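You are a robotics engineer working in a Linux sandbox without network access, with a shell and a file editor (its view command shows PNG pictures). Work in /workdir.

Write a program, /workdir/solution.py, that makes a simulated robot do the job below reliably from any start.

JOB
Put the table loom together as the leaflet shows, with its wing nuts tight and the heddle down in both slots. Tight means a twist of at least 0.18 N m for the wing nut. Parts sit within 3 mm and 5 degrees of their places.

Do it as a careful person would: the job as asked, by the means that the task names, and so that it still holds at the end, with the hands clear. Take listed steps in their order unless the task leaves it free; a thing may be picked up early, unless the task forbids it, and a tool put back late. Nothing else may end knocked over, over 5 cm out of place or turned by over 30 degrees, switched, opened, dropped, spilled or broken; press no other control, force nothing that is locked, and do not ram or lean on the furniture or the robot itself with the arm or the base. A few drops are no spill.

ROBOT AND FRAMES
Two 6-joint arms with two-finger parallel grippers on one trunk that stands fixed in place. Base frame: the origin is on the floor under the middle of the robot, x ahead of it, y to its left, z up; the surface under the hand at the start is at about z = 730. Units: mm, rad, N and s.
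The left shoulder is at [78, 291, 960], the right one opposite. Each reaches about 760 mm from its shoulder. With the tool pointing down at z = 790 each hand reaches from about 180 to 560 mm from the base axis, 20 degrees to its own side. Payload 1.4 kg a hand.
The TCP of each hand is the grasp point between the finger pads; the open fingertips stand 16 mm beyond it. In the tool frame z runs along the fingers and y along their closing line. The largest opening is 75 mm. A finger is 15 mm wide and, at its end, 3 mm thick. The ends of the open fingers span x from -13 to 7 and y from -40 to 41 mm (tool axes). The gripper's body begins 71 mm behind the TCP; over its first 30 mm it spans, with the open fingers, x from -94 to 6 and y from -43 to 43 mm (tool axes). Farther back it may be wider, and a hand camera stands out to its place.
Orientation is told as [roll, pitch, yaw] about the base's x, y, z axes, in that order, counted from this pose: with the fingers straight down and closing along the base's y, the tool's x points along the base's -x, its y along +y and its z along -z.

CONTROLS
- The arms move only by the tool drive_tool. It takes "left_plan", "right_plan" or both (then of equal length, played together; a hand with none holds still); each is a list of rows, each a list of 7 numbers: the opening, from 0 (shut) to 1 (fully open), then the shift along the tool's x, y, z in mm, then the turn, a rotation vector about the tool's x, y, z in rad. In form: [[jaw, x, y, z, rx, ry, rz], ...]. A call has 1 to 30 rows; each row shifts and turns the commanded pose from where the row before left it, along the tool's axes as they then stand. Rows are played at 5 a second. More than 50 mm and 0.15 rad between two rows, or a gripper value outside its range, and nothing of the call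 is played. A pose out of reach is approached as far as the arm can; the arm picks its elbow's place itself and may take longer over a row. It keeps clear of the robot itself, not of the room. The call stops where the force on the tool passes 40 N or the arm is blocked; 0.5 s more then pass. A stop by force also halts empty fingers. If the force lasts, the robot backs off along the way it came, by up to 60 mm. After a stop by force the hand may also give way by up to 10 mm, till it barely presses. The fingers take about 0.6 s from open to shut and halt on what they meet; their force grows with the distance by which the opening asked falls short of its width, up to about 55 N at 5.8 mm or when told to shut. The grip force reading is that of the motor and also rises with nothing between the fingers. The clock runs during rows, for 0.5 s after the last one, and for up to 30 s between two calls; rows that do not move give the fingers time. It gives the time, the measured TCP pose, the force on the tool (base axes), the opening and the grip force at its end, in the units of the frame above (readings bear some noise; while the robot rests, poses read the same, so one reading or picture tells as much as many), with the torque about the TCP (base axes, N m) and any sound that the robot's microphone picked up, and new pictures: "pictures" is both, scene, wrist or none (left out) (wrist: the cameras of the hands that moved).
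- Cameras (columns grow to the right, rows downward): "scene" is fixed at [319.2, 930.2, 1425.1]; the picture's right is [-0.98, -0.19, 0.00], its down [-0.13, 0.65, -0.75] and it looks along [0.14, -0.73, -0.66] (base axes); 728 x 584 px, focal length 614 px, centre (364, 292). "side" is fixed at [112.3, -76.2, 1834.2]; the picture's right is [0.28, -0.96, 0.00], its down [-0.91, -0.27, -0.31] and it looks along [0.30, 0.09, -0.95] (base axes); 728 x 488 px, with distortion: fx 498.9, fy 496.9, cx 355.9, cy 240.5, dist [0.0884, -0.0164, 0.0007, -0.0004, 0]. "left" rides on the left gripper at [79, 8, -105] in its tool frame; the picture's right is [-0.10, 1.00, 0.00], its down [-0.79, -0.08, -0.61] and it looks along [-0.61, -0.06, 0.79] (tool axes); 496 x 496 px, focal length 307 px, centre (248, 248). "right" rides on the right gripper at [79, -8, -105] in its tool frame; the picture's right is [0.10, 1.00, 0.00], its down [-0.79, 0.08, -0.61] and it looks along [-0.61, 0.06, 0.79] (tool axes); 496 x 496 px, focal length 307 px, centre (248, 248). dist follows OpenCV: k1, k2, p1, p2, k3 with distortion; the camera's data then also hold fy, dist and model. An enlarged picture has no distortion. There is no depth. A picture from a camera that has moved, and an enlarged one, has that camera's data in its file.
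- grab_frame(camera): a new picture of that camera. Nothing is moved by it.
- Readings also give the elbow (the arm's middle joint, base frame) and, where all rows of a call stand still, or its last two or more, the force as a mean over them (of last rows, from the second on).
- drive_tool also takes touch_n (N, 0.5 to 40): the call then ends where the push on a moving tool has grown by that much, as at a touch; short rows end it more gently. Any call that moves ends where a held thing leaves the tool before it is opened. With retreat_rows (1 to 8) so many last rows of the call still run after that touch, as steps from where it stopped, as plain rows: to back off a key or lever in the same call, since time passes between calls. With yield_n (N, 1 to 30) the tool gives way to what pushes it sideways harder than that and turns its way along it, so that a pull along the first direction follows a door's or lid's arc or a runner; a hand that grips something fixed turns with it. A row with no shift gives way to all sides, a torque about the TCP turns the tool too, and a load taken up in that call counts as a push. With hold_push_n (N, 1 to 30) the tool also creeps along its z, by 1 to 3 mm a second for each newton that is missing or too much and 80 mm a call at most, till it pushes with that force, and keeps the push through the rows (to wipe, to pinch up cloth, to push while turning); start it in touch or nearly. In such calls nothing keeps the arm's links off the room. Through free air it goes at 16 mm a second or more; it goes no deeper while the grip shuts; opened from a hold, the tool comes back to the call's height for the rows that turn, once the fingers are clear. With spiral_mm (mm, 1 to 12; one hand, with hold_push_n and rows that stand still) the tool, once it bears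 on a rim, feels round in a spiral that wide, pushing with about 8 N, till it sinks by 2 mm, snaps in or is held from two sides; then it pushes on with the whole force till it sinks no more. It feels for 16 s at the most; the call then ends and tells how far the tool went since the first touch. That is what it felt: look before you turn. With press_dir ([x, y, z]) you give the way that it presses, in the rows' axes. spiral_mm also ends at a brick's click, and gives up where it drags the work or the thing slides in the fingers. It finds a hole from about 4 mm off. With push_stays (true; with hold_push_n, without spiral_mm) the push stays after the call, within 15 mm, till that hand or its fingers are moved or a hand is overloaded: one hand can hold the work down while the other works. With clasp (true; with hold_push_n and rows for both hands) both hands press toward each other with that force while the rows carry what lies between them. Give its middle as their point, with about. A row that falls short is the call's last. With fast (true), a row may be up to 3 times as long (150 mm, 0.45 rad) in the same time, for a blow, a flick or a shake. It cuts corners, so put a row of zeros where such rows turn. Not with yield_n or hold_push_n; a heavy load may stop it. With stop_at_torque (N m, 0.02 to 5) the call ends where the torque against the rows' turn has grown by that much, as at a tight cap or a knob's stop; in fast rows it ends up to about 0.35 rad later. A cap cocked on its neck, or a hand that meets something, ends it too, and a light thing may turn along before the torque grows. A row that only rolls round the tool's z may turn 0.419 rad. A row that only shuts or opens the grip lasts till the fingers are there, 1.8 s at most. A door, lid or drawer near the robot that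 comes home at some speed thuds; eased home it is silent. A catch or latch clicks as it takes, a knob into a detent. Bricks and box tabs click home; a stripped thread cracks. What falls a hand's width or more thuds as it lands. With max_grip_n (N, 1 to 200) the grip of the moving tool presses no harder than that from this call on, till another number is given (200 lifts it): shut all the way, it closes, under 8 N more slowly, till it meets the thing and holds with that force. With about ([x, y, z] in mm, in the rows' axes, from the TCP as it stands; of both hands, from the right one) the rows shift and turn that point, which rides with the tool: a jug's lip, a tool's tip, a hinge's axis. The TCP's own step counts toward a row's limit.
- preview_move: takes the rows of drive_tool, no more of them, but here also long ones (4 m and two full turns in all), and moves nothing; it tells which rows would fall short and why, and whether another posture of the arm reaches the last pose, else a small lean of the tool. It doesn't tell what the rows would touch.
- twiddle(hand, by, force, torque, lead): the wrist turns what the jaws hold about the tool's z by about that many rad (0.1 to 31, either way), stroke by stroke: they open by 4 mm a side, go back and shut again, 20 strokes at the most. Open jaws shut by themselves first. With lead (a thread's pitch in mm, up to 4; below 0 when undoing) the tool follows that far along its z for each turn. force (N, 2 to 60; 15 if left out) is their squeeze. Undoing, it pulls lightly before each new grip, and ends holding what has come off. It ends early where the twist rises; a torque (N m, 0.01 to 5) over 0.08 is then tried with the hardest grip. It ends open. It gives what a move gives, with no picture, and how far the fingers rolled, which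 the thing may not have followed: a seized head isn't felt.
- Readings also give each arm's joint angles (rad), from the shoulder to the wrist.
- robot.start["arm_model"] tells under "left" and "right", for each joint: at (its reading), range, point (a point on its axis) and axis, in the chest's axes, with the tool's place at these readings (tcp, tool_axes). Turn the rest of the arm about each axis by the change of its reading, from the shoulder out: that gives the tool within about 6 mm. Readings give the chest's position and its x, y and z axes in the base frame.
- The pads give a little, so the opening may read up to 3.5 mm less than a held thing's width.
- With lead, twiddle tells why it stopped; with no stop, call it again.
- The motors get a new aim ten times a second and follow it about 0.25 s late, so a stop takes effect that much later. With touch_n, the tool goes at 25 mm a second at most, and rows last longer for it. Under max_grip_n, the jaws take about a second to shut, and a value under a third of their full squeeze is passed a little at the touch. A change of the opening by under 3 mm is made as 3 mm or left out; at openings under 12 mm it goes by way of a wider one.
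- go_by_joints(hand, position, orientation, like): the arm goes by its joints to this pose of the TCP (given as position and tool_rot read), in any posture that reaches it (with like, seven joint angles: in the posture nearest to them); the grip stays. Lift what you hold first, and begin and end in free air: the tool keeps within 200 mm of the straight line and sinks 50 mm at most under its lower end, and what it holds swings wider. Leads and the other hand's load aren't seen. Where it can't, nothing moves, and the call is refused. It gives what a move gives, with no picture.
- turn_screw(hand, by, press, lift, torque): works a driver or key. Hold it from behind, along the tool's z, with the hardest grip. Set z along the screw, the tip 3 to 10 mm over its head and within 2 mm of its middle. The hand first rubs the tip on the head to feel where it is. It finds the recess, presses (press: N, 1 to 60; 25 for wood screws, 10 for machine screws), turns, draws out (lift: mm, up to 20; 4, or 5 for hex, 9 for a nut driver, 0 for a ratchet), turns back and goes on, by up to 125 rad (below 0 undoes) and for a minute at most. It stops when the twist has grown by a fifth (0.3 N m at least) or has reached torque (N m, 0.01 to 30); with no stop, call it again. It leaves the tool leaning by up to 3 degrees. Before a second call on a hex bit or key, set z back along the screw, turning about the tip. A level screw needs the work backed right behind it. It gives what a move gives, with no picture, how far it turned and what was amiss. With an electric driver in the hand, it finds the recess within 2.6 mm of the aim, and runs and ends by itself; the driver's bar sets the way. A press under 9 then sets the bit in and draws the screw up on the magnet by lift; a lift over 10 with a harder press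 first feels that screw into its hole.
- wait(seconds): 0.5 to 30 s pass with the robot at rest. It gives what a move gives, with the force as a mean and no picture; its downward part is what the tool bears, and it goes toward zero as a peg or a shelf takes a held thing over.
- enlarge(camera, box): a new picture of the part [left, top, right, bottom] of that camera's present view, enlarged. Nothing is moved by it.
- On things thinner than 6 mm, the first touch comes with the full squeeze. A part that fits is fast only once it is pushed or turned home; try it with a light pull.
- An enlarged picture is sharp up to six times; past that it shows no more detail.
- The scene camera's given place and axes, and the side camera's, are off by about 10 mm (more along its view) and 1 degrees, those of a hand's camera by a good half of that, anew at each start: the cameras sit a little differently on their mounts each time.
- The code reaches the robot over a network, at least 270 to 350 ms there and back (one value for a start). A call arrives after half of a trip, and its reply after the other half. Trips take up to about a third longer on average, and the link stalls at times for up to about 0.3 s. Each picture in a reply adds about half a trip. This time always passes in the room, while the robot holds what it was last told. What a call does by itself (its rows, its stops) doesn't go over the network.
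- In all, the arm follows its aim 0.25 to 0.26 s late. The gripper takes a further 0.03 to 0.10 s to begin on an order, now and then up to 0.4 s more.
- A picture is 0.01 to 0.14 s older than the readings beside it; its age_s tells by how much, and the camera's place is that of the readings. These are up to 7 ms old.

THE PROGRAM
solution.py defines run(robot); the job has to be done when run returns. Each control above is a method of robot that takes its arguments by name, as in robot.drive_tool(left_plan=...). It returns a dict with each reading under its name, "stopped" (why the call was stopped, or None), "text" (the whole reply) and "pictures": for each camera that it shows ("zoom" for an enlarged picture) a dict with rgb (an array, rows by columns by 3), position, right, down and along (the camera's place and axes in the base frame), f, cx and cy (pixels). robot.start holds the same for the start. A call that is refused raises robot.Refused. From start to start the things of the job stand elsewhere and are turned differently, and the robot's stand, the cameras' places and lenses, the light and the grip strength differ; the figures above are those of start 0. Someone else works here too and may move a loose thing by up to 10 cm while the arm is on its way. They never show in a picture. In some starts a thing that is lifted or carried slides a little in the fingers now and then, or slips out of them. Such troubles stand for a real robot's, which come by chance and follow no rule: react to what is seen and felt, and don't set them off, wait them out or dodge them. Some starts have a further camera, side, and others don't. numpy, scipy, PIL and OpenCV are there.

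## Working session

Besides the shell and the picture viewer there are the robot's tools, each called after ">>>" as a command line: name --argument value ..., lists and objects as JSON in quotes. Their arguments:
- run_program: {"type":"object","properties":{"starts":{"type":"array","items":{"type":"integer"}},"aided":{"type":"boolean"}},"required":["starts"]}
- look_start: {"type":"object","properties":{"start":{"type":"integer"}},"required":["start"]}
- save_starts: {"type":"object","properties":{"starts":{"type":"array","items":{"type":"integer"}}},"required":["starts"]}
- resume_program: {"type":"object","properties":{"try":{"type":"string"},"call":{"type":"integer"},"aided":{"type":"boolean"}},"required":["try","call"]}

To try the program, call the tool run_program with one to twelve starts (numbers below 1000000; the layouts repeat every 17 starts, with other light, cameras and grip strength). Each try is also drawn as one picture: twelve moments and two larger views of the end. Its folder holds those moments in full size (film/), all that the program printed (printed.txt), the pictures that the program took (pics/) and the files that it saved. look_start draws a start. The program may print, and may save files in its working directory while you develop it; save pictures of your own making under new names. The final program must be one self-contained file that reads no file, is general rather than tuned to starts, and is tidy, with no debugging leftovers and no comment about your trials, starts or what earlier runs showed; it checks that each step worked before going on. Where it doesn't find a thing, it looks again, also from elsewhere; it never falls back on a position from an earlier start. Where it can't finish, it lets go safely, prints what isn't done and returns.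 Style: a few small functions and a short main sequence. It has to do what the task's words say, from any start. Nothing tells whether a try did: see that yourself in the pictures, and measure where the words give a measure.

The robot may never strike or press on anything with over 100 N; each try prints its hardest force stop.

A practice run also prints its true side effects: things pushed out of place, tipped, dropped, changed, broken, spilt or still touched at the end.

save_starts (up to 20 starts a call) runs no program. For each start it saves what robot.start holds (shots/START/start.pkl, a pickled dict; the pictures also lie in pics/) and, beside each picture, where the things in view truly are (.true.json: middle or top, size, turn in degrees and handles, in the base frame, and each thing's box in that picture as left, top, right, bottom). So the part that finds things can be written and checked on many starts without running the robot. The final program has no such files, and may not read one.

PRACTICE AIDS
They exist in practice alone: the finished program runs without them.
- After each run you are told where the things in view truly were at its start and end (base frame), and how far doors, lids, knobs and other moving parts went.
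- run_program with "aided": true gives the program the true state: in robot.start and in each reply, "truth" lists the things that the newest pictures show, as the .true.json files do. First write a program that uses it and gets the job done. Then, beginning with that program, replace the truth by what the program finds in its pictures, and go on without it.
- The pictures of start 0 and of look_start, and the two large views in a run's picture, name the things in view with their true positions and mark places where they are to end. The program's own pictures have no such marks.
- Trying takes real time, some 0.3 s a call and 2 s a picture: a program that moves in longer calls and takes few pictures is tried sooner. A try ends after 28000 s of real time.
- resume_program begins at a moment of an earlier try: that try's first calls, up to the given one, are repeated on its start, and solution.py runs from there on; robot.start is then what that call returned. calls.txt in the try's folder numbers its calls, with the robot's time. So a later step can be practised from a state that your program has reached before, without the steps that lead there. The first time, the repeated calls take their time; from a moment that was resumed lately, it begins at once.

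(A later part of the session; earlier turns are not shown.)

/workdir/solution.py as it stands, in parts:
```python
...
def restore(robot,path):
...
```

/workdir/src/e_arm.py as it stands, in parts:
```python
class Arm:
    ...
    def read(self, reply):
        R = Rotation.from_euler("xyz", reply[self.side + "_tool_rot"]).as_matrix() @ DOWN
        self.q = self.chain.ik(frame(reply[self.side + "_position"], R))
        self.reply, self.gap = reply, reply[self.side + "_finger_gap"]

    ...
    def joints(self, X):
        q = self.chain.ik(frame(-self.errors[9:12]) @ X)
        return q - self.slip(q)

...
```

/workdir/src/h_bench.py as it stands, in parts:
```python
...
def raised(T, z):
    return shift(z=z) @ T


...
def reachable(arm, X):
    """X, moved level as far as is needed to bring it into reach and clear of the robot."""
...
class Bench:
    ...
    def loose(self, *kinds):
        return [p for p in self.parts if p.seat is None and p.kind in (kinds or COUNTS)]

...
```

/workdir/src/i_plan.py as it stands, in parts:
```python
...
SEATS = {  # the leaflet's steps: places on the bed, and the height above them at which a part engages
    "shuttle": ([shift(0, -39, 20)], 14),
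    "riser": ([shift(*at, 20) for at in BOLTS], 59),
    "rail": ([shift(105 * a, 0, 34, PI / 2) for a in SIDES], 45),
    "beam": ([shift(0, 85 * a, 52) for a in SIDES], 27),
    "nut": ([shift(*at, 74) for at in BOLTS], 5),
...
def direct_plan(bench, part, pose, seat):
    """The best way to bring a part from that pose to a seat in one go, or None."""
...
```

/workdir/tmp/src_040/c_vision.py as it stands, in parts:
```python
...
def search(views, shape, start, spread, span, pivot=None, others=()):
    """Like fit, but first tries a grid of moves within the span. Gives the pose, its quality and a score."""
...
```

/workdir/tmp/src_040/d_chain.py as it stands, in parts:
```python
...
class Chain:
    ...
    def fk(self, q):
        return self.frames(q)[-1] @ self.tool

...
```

```bash
cd /workdir; for s in 1700 1705 1706 1709 1710 1711 1712 1713 1714 1715; do echo == $s; awk '/^GRASP/{p=1} p' runs/041_start$s/notes.txt | grep -v "show\|   bed\|^END\|   end\|TEXT" | cut -c1-150; grep TROUBLE runs/041_start$s/notes.txt | cut -c1-80; done
```

```text
== 1700
GRASP [-53.25  -1.28  68.47] [ 0.43  0.13 -0.89] 0.25
PLAN heddle left [641. 212.] [434. 197. 760.] 1.58 1.74 call 50 t 5282.43
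inspect heddle [ 1.56 -0.26 -0.8 ] 0.19 0.72 0
inspect heddle [-0.3  -0.87 -0.18] -0.11 0.67 0
at grasp [-0.2  -1.6  -1.48] [ 1.42  0.24 -1.31] F [-0.1, -0.2, 1.5]
gripped 7.1 9.0
lifted 7.1
TRUE ['heddle[632, 206, 800] -68/7']
   held 0.43 [-6.1  -0.8   4.39 -0.13 -0.18 -0.06] 7.1
   held 0.46 [-6.1  -0.95  4.39 -0.05 -0.18  0.11] 7.1
stroke heddle 70 [ 2.   -0.7  59.61 -0.1   0.09 -0.34] err [ 7.9 -0.1 -7.4  0. ]
   held 0.46 [-6.32 -0.99  4.5  -0.03 -0.18  0.18] 7.1
stroke heddle 30 [ 1.18 -0.25 19.83 -0.1  -0.06 -0.04] err [ 8.3 -0.5 -7.2  0. ]
   held 0.47 [-6.32 -0.99  4.5  -0.05 -0.18  0.16] 7.1
stroke heddle 0 [ 0.6   0.63 -9.64  0.07 -0.05  0.03] err [ 7.7  0.4 -7.6  0. ]
   held 0.47 [-5.2  -1.18  3.96  0.07 -0.18  0.44] 7.1
down [ 1.21 -1.93 10.1   0.38 -0.44  0.18] F [-1.0, 0.7, 7.1]
inspect heddle [ 8.56 -0.95 -1.16] -1.34 0.42 0
TRUE ['heddle[638, 207, 783] -67/8']
== 1705
GRASP [-70.25  -2.53  68.19] [ 0.43  0.27 -0.86] 0.09
PLAN heddle left [639.  24.] [470.   1. 760.] 2.62 3.27 call 52 t 5376.8
inspect heddle [ 4.45 -3.11 -1.15] 0.27 0.69 0
inspect heddle [ 1.52 -1.18 -0.67] 0.04 0.68 0
at grasp [ 3.05 -2.51 -7.17] [ 2.87 -0.12 -6.44] F [-9.1, 3.2, 0.3]
inspect heddle [ 6.31 -1.51  3.28] 0.16 0.26 0
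TROUBLE the heddle is not where it should be call 59 bed[467, 0, 770] -89/0; riser[353, -341, 737] 180/0; riser[306, -256, 737] 13/0; riser[319, 56, 7
TROUBLE the heddle is not where it should be call 59 bed[467, 0, 770] -89/0; ris
== 1706
GRASP [-70.25   3.73  67.72] [ 0.43 -0.39 -0.81] 0.17
PLAN heddle right [675.  21.] [471.  25. 760.] 3.53 3.82 call 66 t 5389.72
inspect heddle [ 1.42  4.84 -2.44] 0.12 0.64 0
inspect heddle [-0.04 -2.24  0.1 ] -0.26 0.67 0
at grasp [-0.32 -0.35  7.1 ] [ 3.07  2.81 15.88] F [1.1, 0.6, 0.2]
inspect heddle [ 0.05 -0.05  0.28] -0.04 0.67 0
at grasp [-0.38 -0.13  4.47] [ 2.64  2.34 13.08] F [4.7, 2.5, 0.3]
inspect heddle [ 0.37 -0.31  0.16] -0.01 0.68 0
at grasp [ 2.87  1.89 11.89] [ 5.18  4.53 20.61] F [4.4, 2.6, 1.2]
inspect heddle [-0.75  0.72 -0.16] 0.06 0.66 0
at grasp [-0.66  0.14  7.98] [ 4.65  3.51 17.03] F [3.5, 2.1, 0.2]
TROUBLE the hand does not get at the heddle call 80 bed[469, 29, 770] -86/0; riser[376, -371, 737] -86/0; riser[642, -385, 737] -25/0; riser[327, -237
TROUBLE the hand does not get at the heddle call 80 bed[469, 29, 770] -86/0; ris
== 1709
GRASP [-53.25  -2.53  68.19] [ 0.43  0.27 -0.86] 0.14
PLAN heddle left [670. 202.] [438. 118. 760.] 2.47 2.85 call 78 t 5405.92
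inspect heddle [ 1.43 -2.46 -2.05] 0.53 0.65 0
inspect heddle [-0.12 -1.35 -0.87] -0.08 0.65 0
at grasp [ 0.06 -1.77 -3.58] [ 0.83  0.22 -2.65] F [0.1, 0.5, 1.6]
inspect heddle [-0.7  -1.68  0.06] -0.18 0.65 0
at grasp [ 0.64  0.45 -2.12] [ 2.02  2.39 -2.13] F [-0.5, 0.5, 1.9]
gripped 7.1 10.19
lifted 7.0
TRUE ['heddle[669, 201, 790] -74/15']
   held 0.55 [ 0.29 -0.43  2.32 -0.28 -0.05  0.05] 7.0
   held 0.55 [-0.39 -0.44  2.65 -0.27 -0.05  0.04] 7.0
stroke heddle 70 [ 1.01 -1.16 56.91 -0.09  0.24  0.13] err [-3.4 -0.1 -4.1  0. ]
   held 0.58 [ 0.29 -0.52  2.32 -0.14 -0.05  0.05] 7.0
stroke heddle 30 [-0.63 -1.38 18.02 -0.08  0.27 -0.49] err [-2.8  0.4 -3.   0. ]
   held 0.55 [ 0.29 -0.55  2.33 -0.07 -0.05  0.03] 7.0
stroke heddle 0 [  0.66   0.27 -11.57  -0.56   0.28   0.27] err [-2.5  0.5 -3.6  1. ]
   held 0.52 [ 0.07 -0.41  2.43 -0.24 -0.05 -0.03] 7.0
down [-14.92 -65.84 -12.33  -2.34  -0.4    0.19] F [-0.7, 1.4, 3.8]
inspect heddle [ 0.56 -1.31 -3.67] -0.15 0.34 0
TRUE ['heddle[612, 202, 764] -74/0']
== 1710
GRASP [-51.91  -1.38  69.15] [ 0.3   0.14 -0.94] 0.18
PLAN heddle left [591. 122.] [429. 126. 760.] 1.35 1.65 call 52 t 5374.39
inspect heddle [ 0.84  0.63 -3.3 ] 0.18 0.71 0
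inspect heddle [0.97 0.15 1.38] -0.14 0.68 0
at grasp [ 1.39 -1.    1.71] [-1.98 -0.31  0.37] F [-0.3, -0.1, 1.7]
gripped 7.0 9.0
lifted 7.0
TRUE ['heddle[583, 123, 799] -91/7']
   held 0.65 [-3.53 -0.32 -0.47 -0.27 -0.01  0.21] 7.0
   held 0.61 [-3.53 -0.29 -0.47 -0.25 -0.01  0.23] 7.0
stroke heddle 70 [ 2.07 -0.86 57.89 -0.08 -0.26 -0.62] err [ 3.1  0.1 -4.1  1. ]
   held 0.65 [-3.53 -0.27 -0.47 -0.26 -0.01  0.25] 7.0
stroke heddle 30 [ 0.22  0.85 17.49 -0.19 -0.19  0.28] err [ 3.3 -0.2 -4.5  1. ]
   held 0.6 [-3.52 -0.28 -0.47 -0.24 -0.01  0.23] 7.0
stroke heddle 0 [ -0.56  -0.71 -12.99   0.01  -0.21  -0.21] err [ 3.5  0.3 -4.   1. ]
   held 0.56 [-3.52 -0.61 -0.45  0.27 -0.01  0.04] 7.0
down [ -0.67 -12.37  13.2    1.26  -0.35  -0.2 ] F [-1.5, 0.3, 9.8]
inspect heddle [-0.6  -0.08  6.24] -0.5 0.25 0
== 1711
GRASP [-53.25  -3.73  67.72] [ 0.43  0.39 -0.81] 0.08
PLAN heddle left [664.  37.] [458. -17. 760.] 3.38 4.02 call 53 t 5327.02
inspect heddle [-2.71 -0.3  -5.19] 0.44 0.58 0
inspect heddle [-0.4  -1.54 -2.43] 0.03 0.66 0
at grasp [ 0.13 -2.45 -4.37] [ 0.68  0.69 -1.86] F [-0.3, 0.2, 0.7]
inspect heddle [-1.32 -2.85  0.18] -0.23 0.63 0
at grasp [-0.44 -2.6  -0.44] [ 1.26  1.12 -0.55] F [1.2, -0.4, 1.9]
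gripped 7.0 11.16
lifted 7.0
TRUE ['heddle[663, 38, 795] -94/25']
   held 0.71 [-2.47  0.13  1.52  0.09 -0.02  0.13] 7.0
   held 0.7 [-2.47  0.14  1.52  0.07 -0.02  0.12] 7.0
stroke heddle 70 [-0.72 -2.28 56.03 -0.07  0.21 -0.06] err [-0.1  0.3 -2.   0. ]
   held 0.72 [-2.47  0.17  1.52  0.06 -0.02  0.09] 7.0
stroke heddle 30 [ 0.26 -0.04 21.62  0.33  0.04  0.06] err [ 0.8  0.  -1.4  1. ]
   held 0.72 [-2.47  0.18  1.52  0.05 -0.02  0.1 ] 7.0
stroke heddle 0 [  0.18   0.15 -10.77   0.4    0.06  -0.27] err [-0.2  0.7 -1.8  1. ]
   held 0.62 [-2.23  0.17  1.41  0.07 -0.02  0.14] 7.0
down [ -20.24 -133.78   13.29   -6.44   -0.87    0.78] F [-4.6, 4.0, 13.1]
inspect heddle [-0.65  0.61 -0.75] 0.6 0.39 0
TRUE ['heddle[539, 75, 793] -94/7']
== 1712
GRASP [-50.48  -2.88  69.3 ] [ 0.15  0.29 -0.94] 0.12
PLAN heddle left [648. 207.] [466. 129. 760.] 2.02 2.53 call 65 t 5383.71
inspect heddle [ 0.44  0.22 -1.99] 0.4 0.73 0
inspect heddle [0.11 1.77 0.38] 0.04 0.69 0
at grasp [1.97 0.76 4.21] [ 0.06 -1.    3.84] F [-2.4, 0.5, -0.3]
inspect heddle [-0.01 -2.05 -0.69] -0.08 0.67 0
at grasp [ 0.83 -1.57  0.96] [ 0.47 -0.33  4.73] F [0.4, 0.2, 1.4]
gripped 7.0 10.19
lifted 7.0
TRUE ['heddle[652, 208, 803] -88/16']
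   held 0.6 [-2.96 -0.53 -0.28 -0.2  -0.19  0.02] 7.0
   held 0.62 [-3.2  -0.52 -0.24 -0.23 -0.2   0.07] 7.0
stroke heddle 70 [-0.12  3.3  56.56  0.43  0.28 -0.08] err [ 2.2 -0.4 -4.4  0. ]
   held 0.62 [-2.96 -0.52 -0.28 -0.17 -0.2   0.08] 7.0
stroke heddle 30 [ 1.88  0.33 16.24  0.18 -0.02  0.02] err [ 2.  -0.6 -4.8  0. ]
   held 0.5 [-3.19 -0.62 -0.24 -0.06 -0.19 -0.02] 7.0
stroke heddle 0 [  1.83  -1.13 -13.19   0.23  -0.08  -0.61] err [ 2.8 -1.  -4.2  0. ]
   held 0.48 [-2.68 -0.7  -0.31  0.13 -0.19  0.17] 7.0
down [ -3.77 -67.34   5.    -0.28   0.03  -0.38] F [-0.6, -0.8, 8.3]
inspect heddle [ 8.16  0.41 -3.31] 0.69 0.3 0
TRUE ['heddle[596, 203, 764] -92/0']
== 1713
GRASP [-51.91  -5.23  67.64] [ 0.3   0.54 -0.79] 0.1
PLAN heddle left [693.  71.] [464.  98. 760.] 4.05 4.61 call 146 t 5497.0
inspect heddle [ 4.69 -0.9  -0.01] 0.25 0.68 0
inspect heddle [ 3.42 -6.86 -0.66] -0.19 0.59 0
at grasp [ 5.17 -3.31  6.18] [4.74 2.4  8.78] F [7.2, -2.0, -0.4]
inspect heddle [-1.08 -4.37 -2.95] 0.07 0.35 0
at grasp [ 8.98 -8.33 22.25] [ 5.04  0.75 19.75] F [4.5, -1.2, -0.8]
inspect heddle [-8.57  0.77  2.65] 2.21 0.2 0
TROUBLE the heddle is not where it should be call 156 bed[458, 99, 770] -94/0; riser[492, -408, 737] 33/0; riser[452, -360, 737] -83/0; riser[400, 459
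TROUBLE the heddle is not where it should be call 156 bed[458, 99, 770] -94/0; r
== 1714
GRASP [-70.25  -2.53  68.19] [ 0.43  0.27 -0.86] 0.13
PLAN heddle left [644.  47.] [461.  27. 760.] 2.62 3.04 call 51 t 5309.53
inspect heddle [ 1.13  0.3  -1.56] 0.16 0.7 0
inspect heddle [-0.15 -0.35 -0.11] -0.07 0.7 0
at grasp [ 0.53 -0.51 -3.36] [ 3.5  -0.64  5.76] F [3.7, -0.7, 1.7]
inspect heddle [-0.05 -0.55 -0.28] -0.05 0.66 0
at grasp [-0.57  0.25 -0.88] [2.81 0.18 5.81] F [-0.5, -0.3, 1.3]
gripped 7.1 10.19
lifted 7.1
TRUE ['heddle[653, 48, 793] -83/15']
   held 0.66 [ 0.57 -0.33  0.48  0.3   0.12  0.12] 7.1
HALT stopped in row 14 (left hand): the held thing left the tool; the commanded pose is now the measured one []
TROUBLE the heddle is not in the hand call 66 bed[470, 25, 770] -90/0; riser[561, -145, 737] -157/0; riser[420, -362, 737] 169/0; riser[324, -314, 737
TROUBLE the heddle is not in the hand call 66 bed[470, 25, 770] -90/0; riser[561
== 1715
GRASP [-49.   0.  70.] [ 0.  0. -1.] 0.26
PLAN heddle left [548. 151.] [383.  92. 760.] 0.0 0.13 call 53 t 5321.25
inspect heddle [ 1.3  -1.22 -1.46] 0.25 0.69 0
inspect heddle [ 0.19 -1.07 -0.65] -0.15 0.68 0
at grasp [-1.41 -1.31 -3.04] [-1.92  0.55 -2.39] F [-0.6, 0.0, 1.4]
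inspect heddle [-0.6  -2.05 -0.14] -0.19 0.69 0
at grasp [ 0.02 -1.5  -2.59] [-1.13  1.12 -2.45] F [-0.2, 0.6, 1.2]
gripped 7.0 7.6
lifted 6.9
TRUE ['heddle[537, 144, 802] -80/0']
   held 0.6 [-1.99 -0.55  2.58 -0.09  0.12 -0.32] 6.9
   held 0.59 [-1.73 -0.58  2.58 -0.07  0.12 -0.35] 6.9
stroke heddle 70 [-0.02  0.54 58.17  0.15 -0.15  0.13] err [ 1.   0.6 -2.8  0. ]
   held 0.61 [-1.74 -0.58  2.58 -0.08  0.12 -0.36] 6.9
stroke heddle 30 [ 1.55  1.08 17.68  0.16 -0.23 -0.24] err [ 0.6  0.1 -2.3  0. ]
   held 0.57 [-1.74 -0.59  2.58 -0.05  0.12 -0.34] 6.9
stroke heddle 0 [  0.69  -0.18 -13.24   0.05  -0.22  -0.18] err [ 0.8  0.8 -2.2  0. ]
   held 0.54 [-1.98 -0.6   2.58 -0.04  0.12 -0.26] 6.9
down [ 0.8   2.01 14.08  0.57 -0.03  0.1 ] F [2.7, -1.7, 9.2]
inspect heddle [-0.89 -1.44 -3.22] 0.36 0.45 0
TRUE ['heddle[540, 146, 772] -80/10']
```

```bash
cd /workdir && cat > dev/rp.py <<'EOF'
# rp.py run lo hi : compact replies
import sys,re
for blk in ('\n'+open(f'/workdir/runs/{sys.argv[1]}/replies.txt').read()).split('\n#')[1:]:
    h=blk.split('\n')[0]; n=int(h.split()[0])
    if int(sys.argv[2])<=n<=int(sys.argv[3]):
        side='left' if 'left_plan' in h else 'right'
        g=lambda k: re.search(side+'_'+k+r': (.*)',blk).group(1)
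        print(n,side[0],re.search(r"plan', (\d+)",h).group(1),g('position'),g('tool_rot'),'F',g('force'),'T',g('wrist_torque'),'q',g('joint angles'),g('finger_gap'),*[l[:110] for l in blk.split('\n') if 'stopped' in l or 'reach' in l])
EOF
python dev/rp.py 041_start1705 52 60; echo;  python dev/rp.py 041_start1706 66 80; echo; python dev/rp.py 041_start1713 146 157; echo; python dev/rp.py 041_start1711 53 84
```

```text
53 l 17 [615.0, 103.6, 868.4] [0.224, -0.471, -1.489] F [6.7, -2.6, 0.9] T [0.01, -0.01, 0.0] q [0.311, 1.166, 0.0, 0.499, 1.072, 1.241, -1.058] 74.9
55 l 14 [617.6, 100.3, 833.2] [0.206, -0.466, -1.476] F [-6.7, 1.9, -0.5] T [-0.01, 0.01, 0.01] q [0.314, 1.211, 0.0, 0.545, 0.993, 1.241, -1.047] 46.1
56 l 18 [625.8, 100.0, 802.6] [0.214, -0.468, -1.482] F [-9.1, 3.2, 0.3] T [0.02, 0.03, 0.03] q [0.311, 1.281, 0.0, 0.527, 0.934, 1.241, -1.052] 46.1
58 l 25 [638.1, 92.9, 815.6] [0.258, -0.485, -1.501] F [-2.1, 1.2, 2.5] T [0.0, -0.06, 0.0] q [0.316, 1.388, 0.0, 0.276, 1.035, 1.243, -1.047] 46.1

67 l 30 [227.8, 410.0, 1003.9] [0.004, 0.04, 0.491] F [4.0, 2.2, 2.5] T [0.03, -0.02, -0.03] q [-0.56, -0.066, 0.0, 1.803, 1.445, 1.578, -0.07] 75.0
68 l 5 [197.6, 417.8, 1000.0] [0.0, 0.061, 0.599] F [1.6, -1.0, -0.1] T [0.03, -0.01, 0.05] q [-0.684, -0.122, 0.0, 1.874, 1.452, 1.576, -0.086] 75.0
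69 r 30 [617.3, -213.4, 936.7] [-0.349, -0.41, 0.964] F [-9.8, -2.2, -2.1] T [0.03, -0.03, -0.05] q [0.201, 0.86, 0.0, 0.836, 0.915, 1.559, -0.686] 75.0
70 r 13 [646.0, -32.7, 900.7] [-0.56, -0.44, 1.468] F [-6.7, -4.2, -0.9] T [0.03, -0.02, -0.03] q [0.476, 1.152, 0.0, 0.515, 0.777, 1.56, -0.857] 75.0
72 r 14 [643.0, -29.3, 827.9] [-0.52, -0.417, 1.456] F [5.3, 2.7, -1.0] T [-0.01, 0.06, 0.01] q [0.483, 1.208, 0.0, 0.672, 0.607, 1.562, -0.855] 47.0
73 r 20 [646.8, -29.6, 808.9] [-0.529, -0.419, 1.459] F [1.1, 0.6, 0.2] T [-0.05, 0.06, -0.03] q [0.48, 1.239, 0.0, 0.688, 0.553, 1.56, -0.86] 47.0
75 r 24 [646.9, -29.9, 811.7] [-0.529, -0.424, 1.449] F [4.7, 2.5, 0.3] T [-0.02, 0.08, 0.02] q [0.482, 1.234, 0.0, 0.691, 0.553, 1.566, -0.85] 47.0
77 r 24 [644.0, -32.1, 804.3] [-0.517, -0.416, 1.442] F [4.4, 2.6, 1.2] T [-0.03, 0.04, 0.0] q [0.48, 1.236, 0.0, 0.71, 0.546, 1.564, -0.85] 47.0
79 r 24 [647.0, -29.7, 808.4] [-0.527, -0.424, 1.447] F [3.5, 2.1, 0.2] T [-0.02, 0.05, -0.02] q [0.48, 1.241, 0.0, 0.688, 0.548, 1.564, -0.848] 47.0

147 l 19 [684.9, 128.2, 880.8] [0.583, -0.218, -1.785] F [5.6, -1.4, 1.8] T [0.01, -0.01, 0.06] q [0.3, 1.187, 0.0, 0.515, 0.834, 1.438, -1.377] 74.9
149 l 14 [685.9, 128.2, 832.9] [0.551, -0.218, -1.775] F [-11.9, 3.3, -1.2] T [0.01, -0.06, -0.06] q [0.298, 1.253, 0.0, 0.557, 0.757, 1.436, -1.374] 47.9
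150 l 20 [693.4, 123.4, 789.6] [0.548, -0.217, -1.778] F [7.2, -2.0, -0.4] T [0.03, 0.02, -0.02] q [0.304, 1.396, 0.0, 0.435, 0.738, 1.436, -1.374] 47.9
152 l 29 [688.1, 124.0, 771.3] [0.511, -0.215, -1.771] F [4.5, -1.2, -0.8] T [0.06, -0.02, 0.01] q [0.305, 1.464, 0.0, 0.354, 0.789, 1.436, -1.374] 47.9
154 l 30 [707.4, 113.1, 806.2] [0.619, -0.22, -1.796] F [2.2, -0.8, 2.6] T [0.04, 0.19, 0.04] q [0.314, 1.463, 0.0, 0.276, 0.761, 1.445, -1.37] 47.9
155 l 1 [710.6, 111.5, 810.9] [0.64, -0.22, -1.801] F [2.4, -1.6, 3.7] T [0.03, 0.2, 0.09] q [0.314, 1.456, 0.0, 0.283, 0.742, 1.447, -1.37] 47.9

54 l 15 [656.3, 94.4, 884.6] [0.499, -0.373, -1.869] F [-0.5, 0.0, 1.3] T [0.05, 0.02, 0.06] q [0.314, 1.183, 0.0, 0.466, 0.958, 1.251, -1.372] 75.0
56 l 15 [659.8, 90.2, 841.6] [0.487, -0.38, -1.857] F [3.8, -0.9, 0.0] T [-0.01, 0.04, -0.05] q [0.319, 1.218, 0.0, 0.565, 0.831, 1.253, -1.356] 47.0
57 l 18 [661.3, 92.4, 807.2] [0.494, -0.381, -1.862] F [-0.3, 0.2, 0.7] T [0.0, 0.07, 0.03] q [0.314, 1.225, 0.0, 0.691, 0.693, 1.25, -1.363] 47.0
59 l 24 [660.8, 89.8, 803.4] [0.491, -0.38, -1.859] F [1.2, -0.4, 1.9] T [0.0, 0.04, 0.01] q [0.319, 1.237, 0.0, 0.681, 0.693, 1.253, -1.356] 47.0
61 l 4 [661.7, 89.7, 803.6] [0.492, -0.379, -1.859] F [-4.5, 1.1, 0.4] T [0.04, 0.03, -0.04] q [0.319, 1.241, 0.0, 0.674, 0.695, 1.255, -1.356] 7.0
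62 l 7 [655.4, 89.5, 824.1] [0.459, -0.377, -1.847] F [7.0, -2.0, -2.0] T [0.11, 0.05, 0.0] q [0.323, 1.234, 0.0, 0.592, 0.813, 1.257, -1.353] 7.0
63 l 3 [655.3, 89.4, 823.9] [0.459, -0.377, -1.847] F [2.6, -0.1, -2.2] T [-0.01, -0.03, -0.05] q [0.323, 1.234, 0.0, 0.592, 0.815, 1.257, -1.353] 7.0
66 l 20 [458.0, 42.7, 921.6] [-0.018, -0.414, -1.642] F [4.0, -1.6, 0.0] T [0.07, -0.06, -0.02] q [0.52, 0.749, 0.0, 1.019, 1.203, 1.192, -1.093] 7.0
68 l 14 [455.4, 40.9, 899.1] [-0.009, -0.424, -1.644] F [2.8, -0.7, 0.8] T [0.08, 0.02, -0.04] q [0.524, 0.73, 0.0, 1.145, 1.082, 1.187, -1.087] 7.0
70 l 15 [458.6, 41.5, 863.6] [-0.002, -0.427, -1.642] F [0.3, -0.5, 1.5] T [0.05, 0.04, 0.01] q [0.52, 0.75, 0.0, 1.248, 0.949, 1.187, -1.084] 7.0
72 l 14 [458.8, 40.8, 831.3] [0.0, -0.428, -1.649] F [-0.4, 0.3, 2.3] T [0.04, 0.03, 0.0] q [0.522, 0.787, 0.0, 1.318, 0.845, 1.187, -1.091] 7.0
75 l 8 [457.2, 43.1, 856.4] [-0.014, -0.419, -1.642] F [-1.0, -1.3, -2.4] T [0.01, -0.01, 0.09] q [0.52, 0.764, 0.0, 1.253, 0.948, 1.189, -1.093] 7.0
76 l 16 [546.3, 132.2, 833.1] [-0.068, -0.424, -1.641] F [-7.9, 2.7, -0.1] T [0.06, 0.04, -0.14] q [0.274, 1.199, 0.0, 0.532, 1.391, 1.143, -1.377] 7.0
78 l 30 [542.9, 127.8, 822.6] [-0.12, -0.436, -1.608] F [-4.1, 4.2, 9.1] T [-0.25, 0.17, -0.31] q [0.276, 1.351, 0.0, 0.272, 1.539, 1.119, -1.363] 7.0
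79 l 9 [541.6, 127.4, 821.6] [-0.129, -0.44, -1.6] F [-4.6, 4.0, 13.1] T [-0.38, 0.09, -0.36] q [0.276, 1.361, 0.0, 0.255, 1.55, 1.114, -1.36] 7.0
80 l 17 [545.8, 125.2, 825.8] [-0.103, -0.452, -1.607] F [1.9, -0.2, -0.8] T [0.0, 0.06, -0.02] q [0.276, 1.292, 0.0, 0.379, 1.466, 1.108, -1.354] 7.0
81 l 4 [553.1, 123.2, 836.6] [-0.061, -0.461, -1.625] F [-2.7, 1.9, 0.4] T [0.01, -0.06, -0.05] q [0.276, 1.299, 0.0, 0.323, 1.48, 1.108, -1.354] 44.2
82 l 9 [537.7, 130.4, 876.0] [-0.047, -0.464, -1.625] F [1.1, -0.4, -0.1] T [0.02, -0.01, 0.0] q [0.271, 1.068, 0.0, 0.62, 1.398, 1.108, -1.353] 44.2
```

```bash
cd /workdir && cat > tmp/x5.py <<'EOF'
exec(open('/workdir/dev/bn.py').read())
b=restore(None,'/workdir/runs/041_start1706/bench66.pkl')
part, seat = b.loose("heddle")[0], SEATS["heddle"][0][0]
plan = direct_plan(b, part, part.pose, seat); arm=plan.arm; g=plan.grasp
print(arm.side,arm.errors.round(3),g.depth)
for z in g.depth+45,g.depth+10,0:
    X=reachable(arm,raised(plan.source@g.pose,z)); q=arm.joints(X); print(z,X[:3,3],q.round(3),arm.chain.fk(q)[:3,3])
print(arm.goal,arm.q,arm.command[:3,3],arm.chain.fk(arm.q)[:3,3])
EOF
python tmp/x5.py; python dev/rp.py 041_start1706 40 66 | cut -c1-150; sed -n 60,80p runs/041_start1706/calls.txt | tr '\n' ';'
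```

```text
right [-0.01 -0.   -0.01  0.05  0.    0.01  0.    0.    0.   10.86 -2.27 -0.98 -3.88 -0.94  2.59 -0.    0.   -0.  ] 25.839685982261855
70.83968598226186 [646.85 -43.46 876.49] [ 0.48  1.15  0.55  0.75  1.56 -0.86] [644.79 -33.12 889.38]
35.839685982261855 [646.85 -43.46 841.49] [ 0.48  1.15  0.71  0.61  1.56 -0.86] [645.04 -33.   854.38]
0 [646.85 -43.46 805.65] [ 0.48  1.17  0.79  0.49  1.56 -0.86] [645.3  -32.86 818.53]
[-0.72 -0.14  1.88  1.41  1.57 -0.12] [-0.73 -0.15  1.88  1.41  1.57 -0.13] [ 195.92 -427.84 1001.22] [ 198.2 -429.9 1001.3]
41 r 30 [291.5, -399.4, 997.9] [0.01, -0.042, -0.597] F [4.6, -1.2, 1.6] T [0.03, -0.01, -0.08] q [-0.436, 0.049, 0.0, 1.696, 1.353, 1.567, 0.161] 75.
42 r 9 [198.2, -429.9, 1001.3] [0.001, -0.002, -0.599] F [3.2, -1.8, 0.2] T [-0.04, 0.02, 0.0] q [-0.726, -0.147, 0.0, 1.876, 1.41, 1.569, -0.127] 75.
43 l 30 [423.2, 123.9, 961.6] [0.0, -0.089, -0.45] F [-5.9, 4.2, -1.4] T [-0.02, 0.07, -0.07] q [0.45, 0.634, 0.0, 1.049, 1.37, 1.571, 0.0] 75.0
44 l 5 [414.5, 70.4, 950.0] [-0.003, -0.1, -0.562] F [-4.3, 3.3, -1.7] T [0.01, 0.06, -0.01] q [0.572, 0.71, 0.0, 0.967, 1.365, 1.569, 0.01] 75.0
46 l 18 [441.2, 36.7, 913.1] [-0.091, -0.032, 0.735] F [0.1, 0.3, 0.5] T [0.05, 0.02, -0.06] q [0.515, 0.749, 0.0, 1.059, 1.236, 1.573, 1.248] 75.0
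48 l 18 [368.8, 96.2, 893.5] [0.005, -0.496, -0.56] F [3.0, -2.0, -0.4] T [0.01, 0.06, -0.02] q [0.588, 0.155, 0.0, 2.042, 0.45, 1.59, 0.024] 75.0
50 l 12 [397.2, 106.9, 969.1] [0.12, -0.167, -1.175] F [-2.7, 0.8, -0.7] T [0.05, -0.05, 0.04] q [0.585, 0.4, 0.0, 1.377, 1.159, 1.578, -0.581] 75.0
52 l 11 [459.1, 67.3, 918.5] [0.003, 0.0, -1.862] F [-9.1, 6.5, -1.7] T [-0.05, -0.08, 0.04] q [0.618, 0.878, 0.0, 0.813, 1.447, 1.571, -1.243] 75.0
54 l 13 [391.3, 143.1, 842.5] [-0.042, 0.035, -1.573] F [-0.4, -1.7, 2.5] T [-0.02, 0.07, -0.02] q [0.55, 0.593, 0.0, 1.614, 0.986, 1.58, -1.021] 40.0
56 l 20 [391.5, 144.0, 772.7] [-0.051, 0.044, -1.571] F [-0.9, -0.1, 1.7] T [0.01, 0.08, 0.03] q [0.548, 0.735, 0.0, 1.691, 0.78, 1.583, -1.023] 40.0
57 l 4 [391.4, 144.1, 772.6] [-0.051, 0.044, -1.571] F [-1.3, -0.5, 1.1] T [-0.03, 0.04, 0.05] q [0.548, 0.735, 0.0, 1.691, 0.782, 1.583, -1.023] 12.0
58 l 6 [386.6, 142.9, 770.8] [0.0, 0.033, -1.574] F [5.5, -1.2, -2.4] T [0.01, 0.08, 0.0] q [0.564, 0.691, 0.0, 1.777, 0.693, 1.599, -1.009] 12.3
59 l 4 [380.6, 141.4, 774.3] [0.03, 0.021, -1.572] F [6.5, -1.5, -2.2] T [-0.05, 0.15, -0.01] q [0.578, 0.646, 0.0, 1.838, 0.644, 1.604, -0.995] 12.3
60 l 3 [377.7, 141.1, 774.7] [0.044, 0.014, -1.573] F [7.7, 0.0, -0.9] T [-0.04, 0.2, -0.01] q [0.585, 0.627, 0.0, 1.869, 0.618, 1.607, -0.99] 12.5
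61 l 3 [375.7, 142.9, 772.4] [0.056, 0.009, -1.573] F [5.3, 0.0, 0.0] T [-0.1, 0.08, -0.03] q [0.585, 0.614, 0.0, 1.902, 0.581, 1.609, -0.99] 12.5
62 l 11 [379.0, 142.6, 773.8] [0.061, 0.009, -1.573] F [-1.5, 1.1, -0.5] T [-0.02, -0.03, 0.04] q [0.581, 0.616, 0.0, 1.894, 0.586, 1.611, -0.993] 12.
63 l 4 [379.1, 142.3, 774.0] [0.063, 0.009, -1.572] F [0.0, 0.6, -1.2] T [-0.03, 0.02, 0.0] q [0.583, 0.614, 0.0, 1.894, 0.585, 1.613, -0.991] 40.0
64 l 7 [379.4, 143.2, 817.7] [0.056, 0.012, -1.571] F [-0.9, -0.1, -2.0] T [-0.06, -0.05, 0.04] q [0.579, 0.524, 0.0, 1.834, 0.742, 1.613, -0.993] 40.
65 l 17 [374.0, 88.2, 997.9] [0.014, -0.133, -0.588] F [-1.7, 2.1, -2.1] T [0.02, -0.06, -0.04] q [0.599, 0.485, 0.0, 1.133, 1.391, 1.587, 0.01] 75.0
60 170.4 s drive_tool;61 171.9 s drive_tool;62 174.9 s drive_tool;63 176.7 s drive_tool;64 179.0 s drive_tool;65 183.4 s drive_tool;66 183.7 s grab_frame;67 191.2 s drive_tool;68 193.0 s drive_tool;69 199.8 s drive_tool;70 203.2 s drive_tool;71 203.6 s grab_frame;72 208.0 s drive_tool;73 212.9 s drive_tool;74 213.3 s grab_frame;75 219.6 s drive_tool;76 219.9 s grab_frame;77 226.2 s drive_tool;78 226.5 s grab_frame;79 232.8 s drive_tool;80 233.1 s grab_frame;
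```

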